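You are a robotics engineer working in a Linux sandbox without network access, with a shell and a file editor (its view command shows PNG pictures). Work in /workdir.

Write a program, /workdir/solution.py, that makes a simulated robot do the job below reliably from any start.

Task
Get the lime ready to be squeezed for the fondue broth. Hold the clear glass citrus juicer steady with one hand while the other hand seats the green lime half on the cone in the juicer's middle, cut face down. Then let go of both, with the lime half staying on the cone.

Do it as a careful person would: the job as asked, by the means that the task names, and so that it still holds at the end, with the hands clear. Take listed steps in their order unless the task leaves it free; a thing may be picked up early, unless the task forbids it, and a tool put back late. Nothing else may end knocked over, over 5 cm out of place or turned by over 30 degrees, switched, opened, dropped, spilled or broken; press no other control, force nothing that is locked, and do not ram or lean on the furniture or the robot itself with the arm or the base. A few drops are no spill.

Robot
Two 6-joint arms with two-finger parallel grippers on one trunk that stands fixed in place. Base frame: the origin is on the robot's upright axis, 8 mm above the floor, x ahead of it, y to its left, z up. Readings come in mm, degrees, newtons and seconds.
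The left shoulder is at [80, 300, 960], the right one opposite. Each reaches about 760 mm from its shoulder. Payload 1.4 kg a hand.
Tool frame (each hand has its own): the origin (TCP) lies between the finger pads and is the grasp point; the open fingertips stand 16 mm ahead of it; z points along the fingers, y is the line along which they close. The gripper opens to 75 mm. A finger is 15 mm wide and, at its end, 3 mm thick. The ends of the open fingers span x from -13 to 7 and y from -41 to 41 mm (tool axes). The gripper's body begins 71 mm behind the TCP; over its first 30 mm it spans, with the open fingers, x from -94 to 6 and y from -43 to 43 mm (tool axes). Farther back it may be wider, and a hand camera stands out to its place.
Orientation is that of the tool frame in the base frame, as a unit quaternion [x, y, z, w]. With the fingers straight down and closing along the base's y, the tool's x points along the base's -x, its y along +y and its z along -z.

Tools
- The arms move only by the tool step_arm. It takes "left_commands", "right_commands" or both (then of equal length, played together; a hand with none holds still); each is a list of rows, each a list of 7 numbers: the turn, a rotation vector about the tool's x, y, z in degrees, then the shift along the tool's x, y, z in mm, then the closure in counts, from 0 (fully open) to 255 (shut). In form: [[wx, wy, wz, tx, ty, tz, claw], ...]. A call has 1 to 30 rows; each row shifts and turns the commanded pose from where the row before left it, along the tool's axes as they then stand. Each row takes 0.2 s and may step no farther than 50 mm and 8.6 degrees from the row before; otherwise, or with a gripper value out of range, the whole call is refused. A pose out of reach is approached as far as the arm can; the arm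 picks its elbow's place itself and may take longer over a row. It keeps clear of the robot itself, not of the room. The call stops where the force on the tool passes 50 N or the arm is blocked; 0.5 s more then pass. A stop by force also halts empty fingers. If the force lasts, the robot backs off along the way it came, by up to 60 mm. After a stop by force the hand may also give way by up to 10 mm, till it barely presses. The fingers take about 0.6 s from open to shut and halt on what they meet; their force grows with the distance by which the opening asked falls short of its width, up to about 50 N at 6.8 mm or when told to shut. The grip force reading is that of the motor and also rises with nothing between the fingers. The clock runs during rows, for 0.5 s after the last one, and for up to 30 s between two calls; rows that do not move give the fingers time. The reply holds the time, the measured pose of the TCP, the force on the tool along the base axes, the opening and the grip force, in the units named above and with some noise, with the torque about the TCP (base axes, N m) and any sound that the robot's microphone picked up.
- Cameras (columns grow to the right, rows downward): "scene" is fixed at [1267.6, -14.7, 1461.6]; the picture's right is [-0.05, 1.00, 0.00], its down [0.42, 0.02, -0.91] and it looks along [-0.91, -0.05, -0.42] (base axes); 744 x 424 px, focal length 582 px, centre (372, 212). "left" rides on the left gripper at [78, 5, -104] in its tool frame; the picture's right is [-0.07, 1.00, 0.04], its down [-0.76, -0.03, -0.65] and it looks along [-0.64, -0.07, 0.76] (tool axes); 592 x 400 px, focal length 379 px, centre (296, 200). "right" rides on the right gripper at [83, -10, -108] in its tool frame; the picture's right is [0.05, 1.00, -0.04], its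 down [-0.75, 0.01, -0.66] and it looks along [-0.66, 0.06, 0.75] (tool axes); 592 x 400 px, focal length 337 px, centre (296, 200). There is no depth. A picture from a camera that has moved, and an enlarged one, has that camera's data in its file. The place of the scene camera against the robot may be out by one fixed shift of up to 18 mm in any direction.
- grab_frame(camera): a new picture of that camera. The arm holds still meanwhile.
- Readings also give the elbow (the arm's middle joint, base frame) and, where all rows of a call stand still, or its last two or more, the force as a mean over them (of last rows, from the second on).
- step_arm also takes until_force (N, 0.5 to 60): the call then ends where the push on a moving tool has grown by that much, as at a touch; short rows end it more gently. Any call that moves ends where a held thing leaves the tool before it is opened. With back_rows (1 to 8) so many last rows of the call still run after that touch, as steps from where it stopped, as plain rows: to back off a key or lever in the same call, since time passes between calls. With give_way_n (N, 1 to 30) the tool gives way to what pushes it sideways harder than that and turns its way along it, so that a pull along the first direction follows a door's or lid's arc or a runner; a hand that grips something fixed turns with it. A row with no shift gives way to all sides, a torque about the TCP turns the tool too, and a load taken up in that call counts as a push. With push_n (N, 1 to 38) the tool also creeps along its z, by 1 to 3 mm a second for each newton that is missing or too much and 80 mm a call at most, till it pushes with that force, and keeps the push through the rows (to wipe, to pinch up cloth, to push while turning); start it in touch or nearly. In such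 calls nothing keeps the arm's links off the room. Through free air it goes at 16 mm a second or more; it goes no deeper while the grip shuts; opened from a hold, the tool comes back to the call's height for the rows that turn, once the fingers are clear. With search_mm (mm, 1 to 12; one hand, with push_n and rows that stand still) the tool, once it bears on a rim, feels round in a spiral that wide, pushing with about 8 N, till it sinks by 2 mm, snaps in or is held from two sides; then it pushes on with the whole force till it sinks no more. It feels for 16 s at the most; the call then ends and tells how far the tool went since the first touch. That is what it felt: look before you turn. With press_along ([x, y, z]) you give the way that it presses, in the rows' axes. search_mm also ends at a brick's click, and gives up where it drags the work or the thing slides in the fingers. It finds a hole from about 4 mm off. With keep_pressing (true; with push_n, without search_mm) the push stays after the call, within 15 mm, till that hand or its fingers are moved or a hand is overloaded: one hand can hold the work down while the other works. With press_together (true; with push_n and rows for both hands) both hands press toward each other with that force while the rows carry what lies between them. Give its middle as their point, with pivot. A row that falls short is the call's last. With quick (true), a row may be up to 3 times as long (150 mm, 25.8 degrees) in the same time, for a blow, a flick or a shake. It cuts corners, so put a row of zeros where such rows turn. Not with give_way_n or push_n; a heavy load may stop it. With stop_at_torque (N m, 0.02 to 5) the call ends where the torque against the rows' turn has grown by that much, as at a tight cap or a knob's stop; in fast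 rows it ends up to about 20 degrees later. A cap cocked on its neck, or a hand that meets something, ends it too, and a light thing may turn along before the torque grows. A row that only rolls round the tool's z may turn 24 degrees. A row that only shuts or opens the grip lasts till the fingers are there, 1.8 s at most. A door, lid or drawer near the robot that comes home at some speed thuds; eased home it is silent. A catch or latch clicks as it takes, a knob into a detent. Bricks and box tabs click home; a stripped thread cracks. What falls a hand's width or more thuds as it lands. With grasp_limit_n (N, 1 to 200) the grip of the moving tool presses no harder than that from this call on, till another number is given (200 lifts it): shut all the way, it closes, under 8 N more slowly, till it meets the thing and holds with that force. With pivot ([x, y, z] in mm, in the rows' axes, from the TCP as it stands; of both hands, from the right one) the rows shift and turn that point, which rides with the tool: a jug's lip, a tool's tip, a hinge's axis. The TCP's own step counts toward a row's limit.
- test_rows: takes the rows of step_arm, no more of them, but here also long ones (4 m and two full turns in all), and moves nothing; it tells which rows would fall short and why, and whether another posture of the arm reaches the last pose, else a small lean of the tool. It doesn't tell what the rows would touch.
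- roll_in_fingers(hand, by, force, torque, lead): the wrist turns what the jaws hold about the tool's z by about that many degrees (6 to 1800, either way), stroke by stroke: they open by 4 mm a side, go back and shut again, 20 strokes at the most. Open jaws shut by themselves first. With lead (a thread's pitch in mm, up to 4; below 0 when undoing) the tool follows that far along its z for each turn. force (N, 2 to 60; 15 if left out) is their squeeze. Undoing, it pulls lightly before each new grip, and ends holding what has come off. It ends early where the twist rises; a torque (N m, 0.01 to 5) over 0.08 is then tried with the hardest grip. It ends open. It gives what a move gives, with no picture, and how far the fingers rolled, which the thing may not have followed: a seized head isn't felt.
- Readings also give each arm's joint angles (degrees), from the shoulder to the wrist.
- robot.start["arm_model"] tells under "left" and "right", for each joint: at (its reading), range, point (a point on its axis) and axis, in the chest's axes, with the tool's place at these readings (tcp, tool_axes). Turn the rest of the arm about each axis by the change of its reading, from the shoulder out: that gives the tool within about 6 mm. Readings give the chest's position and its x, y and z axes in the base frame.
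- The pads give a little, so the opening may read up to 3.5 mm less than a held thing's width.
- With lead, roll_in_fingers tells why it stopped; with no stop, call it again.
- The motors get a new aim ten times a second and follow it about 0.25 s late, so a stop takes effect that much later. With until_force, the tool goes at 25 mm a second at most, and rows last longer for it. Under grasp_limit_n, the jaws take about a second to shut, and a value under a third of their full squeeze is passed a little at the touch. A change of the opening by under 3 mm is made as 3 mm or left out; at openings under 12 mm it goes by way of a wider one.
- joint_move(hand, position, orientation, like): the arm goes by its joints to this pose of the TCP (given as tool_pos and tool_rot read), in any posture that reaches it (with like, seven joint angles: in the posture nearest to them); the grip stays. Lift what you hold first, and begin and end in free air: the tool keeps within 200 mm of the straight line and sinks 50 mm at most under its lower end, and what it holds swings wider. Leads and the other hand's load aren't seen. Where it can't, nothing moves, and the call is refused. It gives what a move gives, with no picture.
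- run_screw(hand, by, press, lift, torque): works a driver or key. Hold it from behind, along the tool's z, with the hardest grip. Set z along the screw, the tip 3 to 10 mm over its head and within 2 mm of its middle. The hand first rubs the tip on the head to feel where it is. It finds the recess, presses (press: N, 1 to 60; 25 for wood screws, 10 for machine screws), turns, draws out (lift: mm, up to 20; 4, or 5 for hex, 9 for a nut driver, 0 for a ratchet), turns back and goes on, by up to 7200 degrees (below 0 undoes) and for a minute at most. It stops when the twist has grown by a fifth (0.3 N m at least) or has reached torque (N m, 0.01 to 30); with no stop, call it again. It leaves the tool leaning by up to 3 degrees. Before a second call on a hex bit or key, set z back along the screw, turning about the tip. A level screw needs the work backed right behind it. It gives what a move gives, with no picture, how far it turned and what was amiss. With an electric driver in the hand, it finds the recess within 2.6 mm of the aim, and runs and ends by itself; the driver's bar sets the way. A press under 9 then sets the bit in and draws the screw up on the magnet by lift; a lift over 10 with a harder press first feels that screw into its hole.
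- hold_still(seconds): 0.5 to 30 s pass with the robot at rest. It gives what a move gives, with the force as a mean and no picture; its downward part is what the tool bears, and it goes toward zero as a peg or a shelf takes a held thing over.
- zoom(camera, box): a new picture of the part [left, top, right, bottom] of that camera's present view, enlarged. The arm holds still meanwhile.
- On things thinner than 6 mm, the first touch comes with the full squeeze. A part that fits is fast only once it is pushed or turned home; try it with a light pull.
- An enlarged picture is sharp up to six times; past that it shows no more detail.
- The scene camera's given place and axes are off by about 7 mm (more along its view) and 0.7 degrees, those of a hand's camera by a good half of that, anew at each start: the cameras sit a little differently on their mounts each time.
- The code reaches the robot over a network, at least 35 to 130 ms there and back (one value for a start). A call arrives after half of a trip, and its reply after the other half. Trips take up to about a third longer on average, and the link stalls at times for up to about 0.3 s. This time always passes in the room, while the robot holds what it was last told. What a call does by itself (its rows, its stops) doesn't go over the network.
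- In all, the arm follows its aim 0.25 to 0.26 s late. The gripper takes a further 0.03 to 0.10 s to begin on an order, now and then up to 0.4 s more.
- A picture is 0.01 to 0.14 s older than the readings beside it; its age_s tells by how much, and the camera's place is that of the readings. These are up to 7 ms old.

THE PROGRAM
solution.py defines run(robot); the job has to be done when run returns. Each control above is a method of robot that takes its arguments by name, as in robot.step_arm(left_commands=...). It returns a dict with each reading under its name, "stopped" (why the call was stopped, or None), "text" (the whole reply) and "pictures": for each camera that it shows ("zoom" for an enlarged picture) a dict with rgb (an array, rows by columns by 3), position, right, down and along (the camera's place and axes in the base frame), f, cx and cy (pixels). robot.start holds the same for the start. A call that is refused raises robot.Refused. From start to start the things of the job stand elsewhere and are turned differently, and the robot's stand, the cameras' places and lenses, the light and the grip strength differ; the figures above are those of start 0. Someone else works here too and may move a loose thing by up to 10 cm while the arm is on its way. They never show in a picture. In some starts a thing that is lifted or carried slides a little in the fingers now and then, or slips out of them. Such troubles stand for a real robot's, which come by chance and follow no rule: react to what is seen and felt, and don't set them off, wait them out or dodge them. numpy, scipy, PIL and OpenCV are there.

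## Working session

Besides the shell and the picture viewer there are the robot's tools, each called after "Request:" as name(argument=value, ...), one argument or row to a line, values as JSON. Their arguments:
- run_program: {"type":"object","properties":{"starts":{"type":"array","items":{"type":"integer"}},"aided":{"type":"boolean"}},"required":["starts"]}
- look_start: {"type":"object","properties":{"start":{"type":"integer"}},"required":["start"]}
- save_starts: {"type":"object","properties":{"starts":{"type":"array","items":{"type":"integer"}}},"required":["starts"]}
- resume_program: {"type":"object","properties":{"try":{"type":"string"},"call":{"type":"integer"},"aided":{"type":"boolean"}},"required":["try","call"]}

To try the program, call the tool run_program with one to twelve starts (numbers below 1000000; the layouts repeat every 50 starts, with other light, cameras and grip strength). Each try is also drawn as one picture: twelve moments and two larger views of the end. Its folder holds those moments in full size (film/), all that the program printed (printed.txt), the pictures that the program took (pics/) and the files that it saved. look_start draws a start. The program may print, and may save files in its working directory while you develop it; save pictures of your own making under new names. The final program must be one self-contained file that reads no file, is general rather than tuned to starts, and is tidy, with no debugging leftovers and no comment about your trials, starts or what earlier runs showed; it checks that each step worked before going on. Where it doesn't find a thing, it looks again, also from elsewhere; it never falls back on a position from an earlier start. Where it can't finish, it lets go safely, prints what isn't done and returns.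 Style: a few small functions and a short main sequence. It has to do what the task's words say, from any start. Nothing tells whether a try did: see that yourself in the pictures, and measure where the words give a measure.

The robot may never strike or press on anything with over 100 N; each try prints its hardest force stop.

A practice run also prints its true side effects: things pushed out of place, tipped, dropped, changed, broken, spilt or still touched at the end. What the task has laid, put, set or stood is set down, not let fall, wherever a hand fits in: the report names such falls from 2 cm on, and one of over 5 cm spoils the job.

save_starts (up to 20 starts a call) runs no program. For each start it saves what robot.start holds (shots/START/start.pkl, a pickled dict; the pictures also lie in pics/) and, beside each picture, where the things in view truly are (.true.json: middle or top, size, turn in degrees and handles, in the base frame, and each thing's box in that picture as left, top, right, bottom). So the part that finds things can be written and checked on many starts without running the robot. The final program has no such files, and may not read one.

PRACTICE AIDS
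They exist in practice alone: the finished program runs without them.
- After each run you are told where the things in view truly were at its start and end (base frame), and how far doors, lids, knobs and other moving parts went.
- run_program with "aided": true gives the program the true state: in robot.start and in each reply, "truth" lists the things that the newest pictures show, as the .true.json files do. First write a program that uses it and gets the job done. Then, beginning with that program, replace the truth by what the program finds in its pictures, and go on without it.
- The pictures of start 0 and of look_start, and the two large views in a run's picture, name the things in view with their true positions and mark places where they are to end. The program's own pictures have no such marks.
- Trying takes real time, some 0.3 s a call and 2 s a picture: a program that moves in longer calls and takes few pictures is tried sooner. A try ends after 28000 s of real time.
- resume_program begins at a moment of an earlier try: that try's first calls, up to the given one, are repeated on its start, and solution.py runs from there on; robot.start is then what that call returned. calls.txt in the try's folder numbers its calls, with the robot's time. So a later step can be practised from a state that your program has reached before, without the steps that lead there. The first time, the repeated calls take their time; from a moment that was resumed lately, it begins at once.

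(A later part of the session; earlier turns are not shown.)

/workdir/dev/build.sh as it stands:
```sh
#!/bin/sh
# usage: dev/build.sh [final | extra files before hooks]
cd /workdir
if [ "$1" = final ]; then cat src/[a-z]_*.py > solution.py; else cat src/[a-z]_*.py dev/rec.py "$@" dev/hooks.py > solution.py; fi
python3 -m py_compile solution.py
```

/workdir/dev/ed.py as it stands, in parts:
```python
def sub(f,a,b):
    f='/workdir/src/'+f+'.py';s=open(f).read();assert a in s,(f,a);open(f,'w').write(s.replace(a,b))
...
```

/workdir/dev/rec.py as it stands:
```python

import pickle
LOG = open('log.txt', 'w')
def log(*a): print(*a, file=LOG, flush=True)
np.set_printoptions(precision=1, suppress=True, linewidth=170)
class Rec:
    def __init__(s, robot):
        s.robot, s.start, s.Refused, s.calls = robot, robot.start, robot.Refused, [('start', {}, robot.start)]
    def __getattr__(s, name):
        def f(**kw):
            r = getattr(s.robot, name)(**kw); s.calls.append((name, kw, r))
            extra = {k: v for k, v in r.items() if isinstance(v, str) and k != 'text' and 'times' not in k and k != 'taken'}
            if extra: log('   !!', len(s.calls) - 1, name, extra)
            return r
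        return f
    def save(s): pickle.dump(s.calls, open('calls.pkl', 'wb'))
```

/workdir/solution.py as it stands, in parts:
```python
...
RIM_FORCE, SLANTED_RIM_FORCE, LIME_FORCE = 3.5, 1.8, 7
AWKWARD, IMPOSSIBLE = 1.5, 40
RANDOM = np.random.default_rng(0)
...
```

```bash
cd /workdir && cat src/f_poses.py src/g_steps.py
```

```text
# Choosing poses

USUAL_GRIP = turn(1, np.radians(180 - 42))


def tool_turns(arm, point, angles):
    """Tool axes for rows of (swing off the arm's heading to the point, tilt from straight down, roll) in degrees."""
    swing, tilt, roll = np.radians(angles).T
    return turn(2, arm.heading(point) + swing) @ turn(1, np.pi - tilt) @ turn(2, roll)


def all_turns(arm, point, rolls=range(-110, 111, 5)):
    """Every way to turn the tool at the point, and a small cost for bending the wrist."""
    angles = grid(np.arange(-70, 71, 10), np.arange(0, 89, 2), rolls)
    return tool_turns(arm, point, angles), ((angles - [0, 38, 0])**2 / np.square([110, 80, 220])).sum(1)


def flat_turns(arm, point):
    """Every way to lay the back of the shut fingers on the point, and its cost."""
    rot, cost = all_turns(arm, point, [-110, -100, -90, -80, -70, 70, 80, 90, 100, 110])
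    return rot, cost / 2 + (tilt_of(rot) - 1.2)**2 + abs(rot[:, 2, 0])


def tilt_of(rot):
    return np.arccos(np.clip(-rot[..., 2, 2], -1, 1))


def approach(rot):
    """From a working pose to where the hand waits before it."""
    return 28 * UP - 28 * rot[..., 2]


def pinch_offset(rot):
    """From the middle of the lime's cut face to the TCP that pinches it as low down as it can."""
    return UP * (abs(rot[..., 2, :]) @ [[4], [26], [16]]) - rot[..., 2] * [4, 4, 0]


def pick_pose(counter, arm, place, tilt):
    """The pose that pinches the lime level, with the tool tilted about as it will be over the cone."""
    rot, cost = all_turns(arm, place, [0])
    cost += 2 * (tilt_of(rot) - tilt)**2
    return counter.best_pose(arm, place[:3] + pinch_offset(rot), rot, cost, [Juicer], opening=70, touching=True)


def righting_pose(counter, arm):
    """The pose that pinches the fallen lime across its axis, as nearly as can be like an upright one."""
    face, axis = Lime.face(counter.places[Lime])
    rot, cost = all_turns(arm, face)
    usual = turn(1, np.radians(180 - 42))[2]
    cost += 30 * (rot[:, :, 1] @ axis)**2 + np.interp(axis @ rot @ usual, [0, 0.5, 1], [6, 1, 0], left=np.inf)
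    pos = face + 8 * axis + 3 * UP - 4 * rot[:, :, 2]
    centres, radii = arm.spheres(arm.joints(pos, rot), 66)
    cost += nearness(centres, radii - 5, counter.on_juicer(Juicer.wall_and_cone), posts=True)
    return counter.best_pose(arm, pos, rot, cost, [], opening=70, touching=True)


def slide_pose(counter, arm, shift):
    """The pose that lays the back of the shut fingers on top of the lime, with room to slide it by the shift."""
    place = counter.places[Lime]
    rot, cost = flat_turns(arm, place)
    pos = np.broadcast_to(place[:3] + place[3] * Lime.radii * UP, rot.shape[:2])
    shifts = np.linspace(0, shift, 5)[1:]
    return counter.best_pose(arm, pos, rot, cost, [Juicer], shifts=shifts, opening=0, touching=True)


def put_pose(counter, arm, point, face, axis, things=()):
    """The pose that has the lime's cut face level on the point, or at full stretch just short of it.

    The middle of that face and the lime's axis are given in tool axes.
    """
    rot, cost = all_turns(arm, point)
    cost += np.interp(rot[:, 2] @ axis, [0, 0.88, 1], [60, 3, 0])
    pos, short = point + 10 * UP - rot @ (face + 10 * axis), turn(2, arm.heading(point)) @ [-3, 0, 7]
    poses = [counter.best_pose(arm, pos + n * short, rot, cost + n, things, opening=65, touching=True) for n in range(3)]
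    return min(poses, key=lambda pose: pose[1])


def rim_pose(counter, arm, seat):
    """The pose that pinches the juicer's flared wall most squarely, clear of its handle and the other arm's 'seat'."""
    place = counter.places[Juicer]
    rot, cost = all_turns(arm, place)
    skews = np.radians([-7, 0, 7, 173, 180, 187])
    outward = unit((rot[:, :, 1] * [1, 1, 0] + 1e-9) @ turn(2, skews))
    flare = np.arcsin(-rot[:, 2, 1]) * np.sign(np.cos(skews))[:, None]
    cost = cost + 50 * np.sin(skews)[:, None]**2 + 30 * (flare - Juicer.flare)**2
    by_handle = outward @ counter.handle_side()
    cost += np.interp(by_handle, [0.7, 0.85, 0.96, 1], [0, 1.5, 1.5, 1])
    radius = Juicer.rim_radius + np.interp(by_handle, [0.9, 0.97], [0, 9])
    pos = place[:3] + place[3] * (radius[..., None] * outward + 21 * UP)
    pos += UP * (abs(rot[:, 2]) @ [[4], [6], [16]]) - rot[:, :, 2] * [4, 4, 0]
    pos, rot, cost = pos[cost < 5], rot[np.nonzero(cost < 5)[1]], cost[cost < 5]
    cost += nearness(*arm.spheres(arm.joints(pos, rot), 14), arm.other.obstacle(seat, 66))
    return counter.best_pose(arm, pos, rot, cost, [], opening=RIM_OPENING - 10, touching=True)


def press_pose(counter, arm, seat):
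    """The pose that lays the back of the shut fingers on the near side of the juicer's rim."""
    place = counter.places[Juicer]
    rot, cost = flat_turns(arm, place)
    outward = unit(rot[:, :, 2] * [-1, -1, 0] + 1e-9)
    pos = place[:3] + place[3] * (Juicer.rim_radius * outward + Juicer.rim_height * UP) + 4 * UP
    cost += np.interp(outward @ counter.handle_side(), [0.8, 0.95], [0, 1])
    cost += nearness(*arm.spheres(arm.joints(pos, rot), 0), arm.other.obstacle(seat, 66))
    return counter.best_pose(arm, pos, rot, cost, [], opening=0, touching=True)


def hold_pose(counter, arm, seat):
    """A pinch on the rim or, where none will do, a press on it: the joints, the opening to come with and the cost."""
    (pinch, pinching), (press, pressing) = rim_pose(counter, arm, seat), press_pose(counter, arm, seat)
    return min((pinch, RIM_OPENING, pinching), (press, 0, pressing + 2 * AWKWARD), key=lambda hold: hold[2])


def waiting_pose(counter, arm, seat, hold):
    """Where the lime waits near the cone, out of the way of the other arm as it comes down to its joints 'hold'."""
    shifts = grid(np.arange(-80, 1, 20), SIDE[arm.hand] * np.arange(0, 121, 20), [46, 90])
    stations = np.array([arm.shifted(seat, shift) for shift in shifts])
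    coming = np.vstack([arm.other.obstacle(arm.other.shifted(hold, rise * UP), 100) for rise in (0, 45, 90)])
    cost = counter.crowding(arm, stations, [Juicer]) + nearness(*arm.spheres(stations), coming)
    return stations[(cost + np.linalg.norm(shifts, axis=1) / 300).argmin()]


def seat_point(counter):
    place = counter.places[Juicer]
    return place[:3] + place[3] * Juicer.seat_height * UP


def usual_seat_pose(counter, arm):
    point = seat_point(counter)
    rot = turn(1, np.radians(180 - np.interp(np.linalg.norm(point - arm.base), [580, 680], [42, 52])))
    return put_pose(counter, arm, point, -pinch_offset(rot) @ rot, UP @ rot)


def seating_cost(counter, arm):
    seat, seating = usual_seat_pose(counter, arm)
    picking = pick_pose(counter, arm, counter.places[Lime], tilt_of(arm.pose(seat)[1]))[1]
    across = (counter.places[Lime] - counter.places[Juicer])[1] * SIDE[arm.hand] < 0
    return seating + hold_pose(counter, arm.other, seat)[2] + min(picking, 1) + 0.5 * across + 0.2 * arm.tries**2


def righting_cost(counter, arm):
    return righting_pose(counter, arm)[1] + pick_pose(counter, arm, counter.spot, 0.3)[1]


def best_slide(counter, seater, tilt):
    """The cheapest way to slide the lime straight to where the seater can pick it up: its cost, arm and shift."""
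    lime = counter.places[Lime][:3]
    shifts = grid(np.arange(-210, 51, 20), np.arange(-210, 211, 20), 0)
    shifts = shifts[np.linalg.norm(shifts, axis=1) > 25]
    spots, ways = lime + shifts, lime + np.linspace(14 * unit(shifts), shifts, 8, axis=1)
    cost = nearness(ways, 32, counter.posts(Juicer), posts=True) + np.linalg.norm(shifts, axis=1) / 250
    cost += np.exp((45 - counter.depth(spots)) / 5)
    cost += np.maximum(np.linalg.norm(spots - seater.base, axis=1) - 610, 0) / 50
    few = np.argsort(cost)[:60]
    cost = cost[few] + [min(pick_pose(counter, seater, spot, tilt)[1], 3 * AWKWARD) for spot in spots[few]]
    slides = [(cost[i] + slide_pose(counter, arm, shifts[few[i]])[1], arm, shifts[few[i]])
              for i in np.argsort(cost)[:10] for arm in counter.arms]
    return min(slides, key=lambda slide: slide[0])


# The steps


def height_over(arm, q):
    return arm.pose()[0][2] - arm.pose(q)[0][2]


def let_go(arm):
    away = 45 * UP if arm.holding is Juicer else approach(arm.pose()[1])
    if arm.width > 2:
        arm.opening = min(arm.width + 24, 75)
        arm.move(*[arm.aim] * 4)
    arm.holding = None
    arm.move(arm.shifted(arm.q, away), step=8)


def hold_juicer(counter, arm, q, opening):
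    """Pinches the rim, or with shut fingers presses on it, too lightly to stir the juice. Returns whether it holds."""
    arm.opening = opening
    if not counter.travel(arm, arm.shifted(q, 45 * UP)):
        return False
    arm.holding = Juicer
    arm.settle(arm.shifted(q, 22 * UP))
    if not opening:
        return arm.move(arm.shifted(q, -16 * UP), step=3) and abs(height_over(arm, q)) < 9
    if not arm.settle(q):
        return False
    arm.shut(np.interp(abs(arm.pose()[1][2, 1]), [0.38, 0.48], [RIM_FORCE, SLANTED_RIM_FORCE]))
    if height_over(arm, q) > 4:
        arm.move(arm.shifted(arm.q, -(height_over(arm, q) + 9) * UP), step=3)
    return 2 < arm.width < 40


def reach_for_lime(counter, arm, q):
    """Takes the hand to just before its pose q at the lime. Returns whether the lime still lies there."""
    return (counter.travel(arm, arm.shifted(q, approach(arm.pose(q)[1])))
            and locate(Lime, [arm.look()], counter.places[Lime], np.array([12, 12, 6, 0])) is not None)


def slide_lime(counter, arm, q, shift):
    """Presses lightly on top of the lime and draws it over the counter."""
    arm.opening = 0
    if reach_for_lime(counter, arm, q):
        if arm.settle(arm.shifted(q, 14 * UP)):
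            way = np.linspace(0, shift, 10) - 20 * UP
            arm.move(*[arm.shifted(q, point) for point in (way[0], *way)], step=5)
            counter.places[Lime][:3] += shift
        arm.move(arm.shifted(arm.q, 45 * UP), step=8)


def grip_lime(counter, arm, q):
    """Grips the lime, notes how it sits in the hand and lifts it a little. Returns whether it has it."""
    place, arm.opening = counter.places[Lime], 75
    if not reach_for_lime(counter, arm, q):
        return False
    arm.settle(arm.shifted(q, 8 * UP))
    arm.move(arm.shifted(arm.aim, -12 * UP), step=4)
    arm.shut(LIME_FORCE)
    (pos, rot), (face, axis) = arm.pose(), Lime.face(place)
    arm.holding, arm.load = Lime, (((face - pos) @ rot) * [1, 0, 1], axis @ rot)
    full = 0.83 < arm.width / (2 * place[3] * Lime.radii[0]) < 1.1
    return full and arm.move(arm.shifted(arm.q, 28 * UP), step=6) and has_lime(arm)


def has_lime(arm):
    return arm.holding is Lime and 28 < arm.width < 58


def carry_lime(counter, arm, goal):
    return counter.travel(arm, goal) and has_lime(arm)


def lower_lime(arm, q):
    """Lowers the lime till it bears. Returns whether it got down to its place at q."""
    if not arm.settle(arm.shifted(q, 28 * UP)):
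        return False
    arm.settle(arm.shifted(q, 14 * UP))
    arm.move(arm.shifted(arm.aim, -20 * UP), step=4)
    return height_over(arm, q) < 12


def set_lime_down(counter, arm):
    """Sets the lime down on the spot where it last lay on its cut face."""
    q = put_pose(counter, arm, counter.spot[:3], *arm.load, [Juicer])[0]
    if carry_lime(counter, arm, arm.shifted(q, 30 * UP)):
        lower_lime(arm, q)
        counter.places[Lime] = counter.spot.copy()
    let_go(arm)


def seat_lime(counter, arm, seat, most_cost):
    """Brings the lime up to the juicer, has the other hand hold that, and lowers the lime onto the cone.

    Each hand goes by its own sighting of the juicer, as each arm has its own small errors.
    """
    counter.inspect(arm.other, Juicer)
    hold, opening, holding = hold_pose(counter, arm.other, seat)
    withdraw(counter, arm.other)
    counter.inspect(arm, Juicer)
    counter.spot = counter.inspect(arm, Lime).copy()
    pick, picking = pick_pose(counter, arm, counter.spot, tilt_of(arm.pose(seat)[1]))
    if holding > IMPOSSIBLE or picking > most_cost or not grip_lime(counter, arm, pick):
        return
    witnesses = carry_lime(counter, arm, waiting_pose(counter, arm, seat, hold)) and counter.witnesses(arm)
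    if witnesses and hold_juicer(counter, arm.other, hold, opening):
        counter.follow_juicer(witnesses)
        q = put_pose(counter, arm, seat_point(counter), *arm.load)[0]
        if carry_lime(counter, arm, arm.shifted(q, 42 * UP)) and lower_lime(arm, q):
            counter.places[Lime][:3] = seat_point(counter)
            let_go(arm)
    withdraw(counter, arm.other)
    release(counter, arm)
    counter.inspect(arm, Juicer)


def release(counter, arm):
    """Lets go of what the hand holds, setting the lime back down first."""
    if has_lime(arm):
        set_lime_down(counter, arm)
    elif arm.holding:
        let_go(arm)


def withdraw(counter, arm):
    release(counter, arm)
    counter.travel(arm, parked(arm))


def seated(counter):
    offset = counter.places[Lime][:3] - seat_point(counter)
    return np.hypot(*offset[:2]) < 15 and abs(offset[2]) < 13


def fallen(counter):
    return counter.places[Lime][4:].any()


def right_lime(counter):
    """Takes up the fallen lime and sets it back on the counter, cut face down. Returns the arm that it used."""
    arm = min(counter.arms, key=lambda arm: righting_cost(counter, arm))
    counter.inspect_lean(arm)
    if fallen(counter):
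        q, cost = righting_pose(counter, arm)
        if cost > 4 * AWKWARD:
            raise Unfinished("it has fallen over, and neither hand can right it")
        grip_lime(counter, arm, q)
        release(counter, arm)
    return arm


def advance_lime(counter):
    """Takes the lime one step on: onto the cone, or first to a handier spot. Returns the arm that it used."""
    costs = {arm: seating_cost(counter, arm) for arm in counter.arms}
    seater = min(costs, key=costs.get)
    if costs[seater] > IMPOSSIBLE:
        raise Unfinished("the two hands can't both reach the juicer")
    seat = usual_seat_pose(counter, seater)[0]
    tilt = tilt_of(seater.pose(seat)[1])
    picking = pick_pose(counter, seater, counter.places[Lime], tilt)[1]
    sliding, arm, shift = best_slide(counter, seater, tilt) if picking > AWKWARD else (np.inf, seater, None)
    if min(picking, sliding) > IMPOSSIBLE:
        raise Unfinished("neither hand can reach it")
    if 1.25 * sliding < picking:
        moved = np.linalg.norm(counter.places[Lime] - counter.inspect(arm, Lime))
        q, cost = slide_pose(counter, arm, shift)
        if moved < 25 and cost < sliding + AWKWARD:
            slide_lime(counter, arm, q, shift)
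    else:
        arm, seater.tries = seater, seater.tries + 1
        seat_lime(counter, arm, seat, picking + 3 * AWKWARD)
        release(counter, arm)
    return arm


def move_lime(counter):
    """Does what the lime needs next and looks at the outcome. Returns whether it is on the cone."""
    arm = right_lime(counter) if fallen(counter) else advance_lime(counter)
    counter.inspect(arm, Lime)
    if not seated(counter):
        counter.inspect_lean(arm)
    withdraw(counter, arm)
    return seated(counter)


def run(robot):
    left, right = arms = [Arm(robot, hand) for hand in SIDE]
    left.other, right.other, counter = right, left, None
    try:
        for arm in arms:
            raise_arm(arm)
        counter = Counter(robot, arms)
        if not any(move_lime(counter) for _ in range(8)):
            raise Unfinished("it couldn't be got there")
        print("The lime half sits on the cone.")
    except (Unfinished, robot.Refused) as trouble:
        print("Not done: the lime half isn't seated on the cone:", trouble)
    for arm in sorted(arms, key=has_lime) if counter else ():
        withdraw(counter, arm)
```

```bash
cd /workdir && python3 - <<'E'
import sys
sys.path.insert(0,'dev')
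from ed import *
sub('a_kin','AWKWARD, IMPOSSIBLE = 1.5, 40','AWKWARD, IMPOSSIBLE = 1.5, 100')
E
cat dev/ed.py; cat dev/hooks.py; cat dev/sum.py; dev/build.sh; grep -n IMPOSSIBLE solution.py | head -3
```

```text
def sub(f,a,b):
    f='/workdir/src/'+f+'.py';s=open(f).read();assert a in s,(f,a);open(f,'w').write(s.replace(a,b))
def between(f,a,b,new):
    f='/workdir/src/'+f+'.py';s=open(f).read();i=s.index(a);j=s.index(b,i) if b else len(s);open(f,'w').write(s[:i]+new+s[j:])

import time,traceback
TR={};ROB=[]
def truth():
    for c in ROB[0].calls[-3:]:
        for t in c[2].get('truth',[]): TR[t['name']]=t
    return TR
def tplace(thing):
    T=truth()
    try:
        if thing in(Juicer,HiddenJuicer): J=T['glass citrus juicer'];return np.array([*T['juicer cone']['top'][:2],J['foot_top_z'][0],J['size'][1]/157])
        L=T['lime half'];return np.array([*L['centre'][:2],L['centre'][2]-L['size'][2]/2,(L['size'][0]+L['size'][1])/105.2])
    except KeyError: return np.zeros(4)
def st():
    T=truth();return f"L-J {tplace(Lime)[:3]-tplace(Juicer)[:3]} tiltL {T.get('lime half',{}).get('tilt')} J {tplace(Juicer)[:3]} {T.get('glass citrus juicer',{}).get('tilt')}"
def hook(owner,name,after):
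    get=(lambda:owner[name]) if isinstance(owner,dict) else (lambda:getattr(owner,name));f=get()
    def g(*a,**k):
        r=f(*a,**k);m=after(r,*a,**k)
        if m: log(len(ROB[0].calls)-1,name,m)
        return r
    owner.__setitem__(name,g) if isinstance(owner,dict) else setattr(owner,name,g)
def ang(arm,q):
    R=arm.pose(q)[1];return 'tilt %.0f slope %.0f q4 %.0f q5 %.0f'%(*np.degrees([np.arccos(-R[2,2]),np.arcsin(R[2,1]),q[4],q[5]]),)
G=globals()
hook(G,'locate',lambda r,thing,views,guess,reach,*a:f'{thing.__name__} {len(views)} reach {reach[0]} '+('None' if r is None else f"{'%.2f'%agreement(thing,views,r[None],thing.rough)[0]} {r[:4]*[1,1,1,100]}"+('' if thing in(Fingers,Edge) else f' err {(r[:4]-tplace(thing))*[1,1,1,100]}')+(f' lean {np.hypot(*r[4:]):.0f} {r[4:]} true {TR.get("lime half",{}).get("tilt")}' if len(r)>4 else '')))
hook(G,'survey',lambda r,arm:f'{arm.hand} {np.degrees(arm.offsets)} {len(r[1])}')
for n in('righting_pose','pick_pose','put_pose','rim_pose','press_pose'): hook(G,n,lambda r,c,arm,*a,**k:not any(f.name=='best_slide' for f in traceback.extract_stack()) and f'{arm.hand} cost {r[1]:.2f} {ang(arm,r[0])}')
hook(G,'best_slide',lambda r,c,*a:f'{r[1].hand} cost {r[0]:.2f} {c.places[Lime][:2]} by {r[2][:2]}')
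hook(G,'slide_lime',lambda r,c,arm,q,shift:f'{arm.hand} {ang(arm,q)} by {shift[:2]} err {(tplace(Lime)-c.places[Lime])[:3]} {st()}')
hook(G,'seating_cost',lambda r,c,arm:f'{arm.hand} {r:.2f}')
hook(Counter,'sight',lambda r,c,thing,v:r and thing is Juicer and TR and 'handle err %.0f'%((np.degrees(Handle.bearings[c.handle.argmax()])-TR.get('glass citrus juicer',{}).get('yaw',0)+90)%360-180))
hook(G,'let_go',lambda r,arm,*a:f'{arm.hand} {st()}')
hook(Counter,'__init__',lambda r,c,*a:f'z {c.z} true {tplace(Juicer)[2]} posts {len(c.clutter)} tall {(c.clutter[:,3]>10).sum()}')
hook(Arm,'settle',lambda r,arm,q,*a:f'{arm.hand} err {arm.pose()[0]-arm.pose(q)[0]} {st()}')
hook(Arm,'shut',lambda r,arm,*a,**k:f'{arm.hand} w {arm.width} tcp-L {arm.pose()[0]-tplace(Lime)[:3]} {st()}')
hook(Arm,'look',lambda r,arm:truth() and None)
def snap(p,r=150):
    if len(ROB)<2: ROB.append(ROB[0].start['pictures'].get('scene') or ROB[0].grab_frame(camera='scene')['pictures']['scene'])
    c=ROB[1];d=np.array(p)-c['position'];z=d@c['along'];u=c['cx']+c['f']*(d@c['right'])/z;v=c['cy']+c['f']*(d@c['down'])/z
    a=min(372,r*c['f']/z);b=a*424/744;u=np.clip(u,a,744-a);v=np.clip(v,b,424-b)
    return ROB[0].zoom(camera='scene',box=[round(float(x),1) for x in (u-a,v-b,u+a,v+b)])
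_let_go=let_go
def let_go(arm,*a):
    snap(arm.pose()[0]+15*UP);log(len(ROB[0].calls)-1,'before open',arm.hand,'w',arm.width,ROB[0].calls[-2][2].get(arm.hand+'_grip_force'),'aim-pose',arm.pose(arm.aim)[0]-arm.pose()[0],st());_let_go(arm,*a)
hook(Arm,'shut',lambda r,arm,*a:snap(arm.pose()[0]+15*UP) and None)
_run=run
def run(robot):
    ROB.append(Rec(robot));truth()
    try: _run(ROB[0])
    except Exception: log(traceback.format_exc());print('CRASH')
    finally: ROB[0].save()
LOC=[]
hook(G,'locate',lambda r,thing,views,guess,reach,*a:thing in(Juicer,Lime,HiddenJuicer) and LOC.append((len(ROB[0].calls)-1,thing.__name__,[v.__dict__ for v in views],np.array(guess),reach,copy.copy(r),tplace(thing),dict(TR))))
hook(Counter,'__init__',lambda r,c,*a:pickle.dump(({k:(list(v.values()) if k=='places' else v) for k,v in c.__dict__.items() if k not in('robot','arms')},[{**{k:v for k,v in a.__dict__.items() if k not in('robot','other')},'camera':{**a.camera.__dict__,'rgb':0,'grey':0}} for a in c.arms]),open('counter.pkl','wb')))
hook(Rec,'save',lambda r,*a:pickle.dump(LOC,open('loc.pkl','wb')))

hook(G,'hold_juicer',lambda r,c,arm,q,o:(o or snap(arm.pose()[0])) and f'{arm.hand} {r} open {o} {ang(arm,q)} over {height_over(arm,q):.0f} w {arm.width} {st()}')

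hook(Counter,'inspect_lean',lambda r,c,arm:f"{np.hypot(*np.r_[c.places[Lime][4:],0,0][:2]):.0f}/{truth().get('lime half',{}).get('tilt')}")
"""short digest of runs: sum.py 018 [starts]"""
import sys,glob,re
for d in sorted(glob.glob(f'/workdir/runs/{sys.argv[1]}_*')):
    if sys.argv[2:] and d.split('start')[1] not in sys.argv[2:]: continue
    o=[];pose=''
    for l in open(d+'/log.txt'):
        w=l.split();f=lambda k:','.join('%.0f'%float(x) for x in re.search(k+r' \[(.*?)\]',l)[1].split()[:3])
        if len(w)<2: continue
        if w[0]=='!!' or 'Error' in l: o.append(l.strip()[:70])
        elif w[1]=='inspect_lean': o.append('lean '+w[2])
        elif 'lean' in w and w[3]=='3': o.append(f'LEAN@{w[0]}({w[6][1:]}) {w[w.index("lean")+1]}/{w[-1]} {f("err")}')
        elif w[1]=='locate' and (w[2] not in('Fingers','Edge') or 'None' in l):
            if w[2][0]!='H' and 'None' not in l and max(abs(int(x)) for x in f('err').split(','))<(7 if w[3]=='2' else 13): continue
            o.append(f'{w[2][0]}{w[3]}'+(f'@{w[0]} None' if 'None' in l else f'({w[6][1:]}) {f("err")}'))
        elif w[1].endswith('_pose'): pose=f'{w[2][0]} c{w[4]} t{w[6]} s{w[8]}';pp=pose if w[1]=='put_pose' else pp
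        elif w[1]=='shut' and float(w[4])>30: o.append(f'\n  SHUT@{w[0]} {pose} w{w[4]} '+(f'tcp-L {f("tcp-L")} at {f("L-J")}' if max(abs(int(x)) for x in f('tcp-L').split(','))<60 else f'Jt{w[-1]}'))
        elif w[1]=='hold_juicer': o.append(f'\n  HOLD@{w[0]} {w[2][0]} {w[3]} o{w[5]} t{w[7]} s{w[9]} up{w[15]} w{w[17]} wait {f("L-J")} Jt{w[-1]}')
        elif w[1]=='best_slide': o.append('plan '+' '.join(w[2:]))
        elif w[1]=='slide_lime': o.append('\n  SLIDE@'+w[0]+' '+' '.join(w[2:w.index('L-J')]))
        elif w[1]=='sight' and abs(int(w[-1]))>20: o.append('handle '+w[-1])
        elif w[1]=='settle':
            if max(abs(int(x)) for x in f('err').split(','))>3: o.append(f'settle@{w[0]} {f("err")}')
            if max(abs(int(x)) for x in f('L-J').split(',')[:2])<40: o.append('over '+f('L-J')+' t'+w[w.index('tiltL')+1])
        elif w[1]=='before': o.append(f'OPEN@{w[0]} '+(pp+' '+f('L-J') if float(w[5])>38 else 'w'+w[5]+' F'+w[6])+f' Jt{w[-1]}')
    print('==',d.split('/')[-1],'; '.join(o).replace('-0','0'))
22:AWKWARD, IMPOSSIBLE = 1.5, 100
969:    if holding > IMPOSSIBLE or picking > most_cost or not grip_lime(counter, arm, pick):
1022:    if costs[seater] > IMPOSSIBLE:
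```

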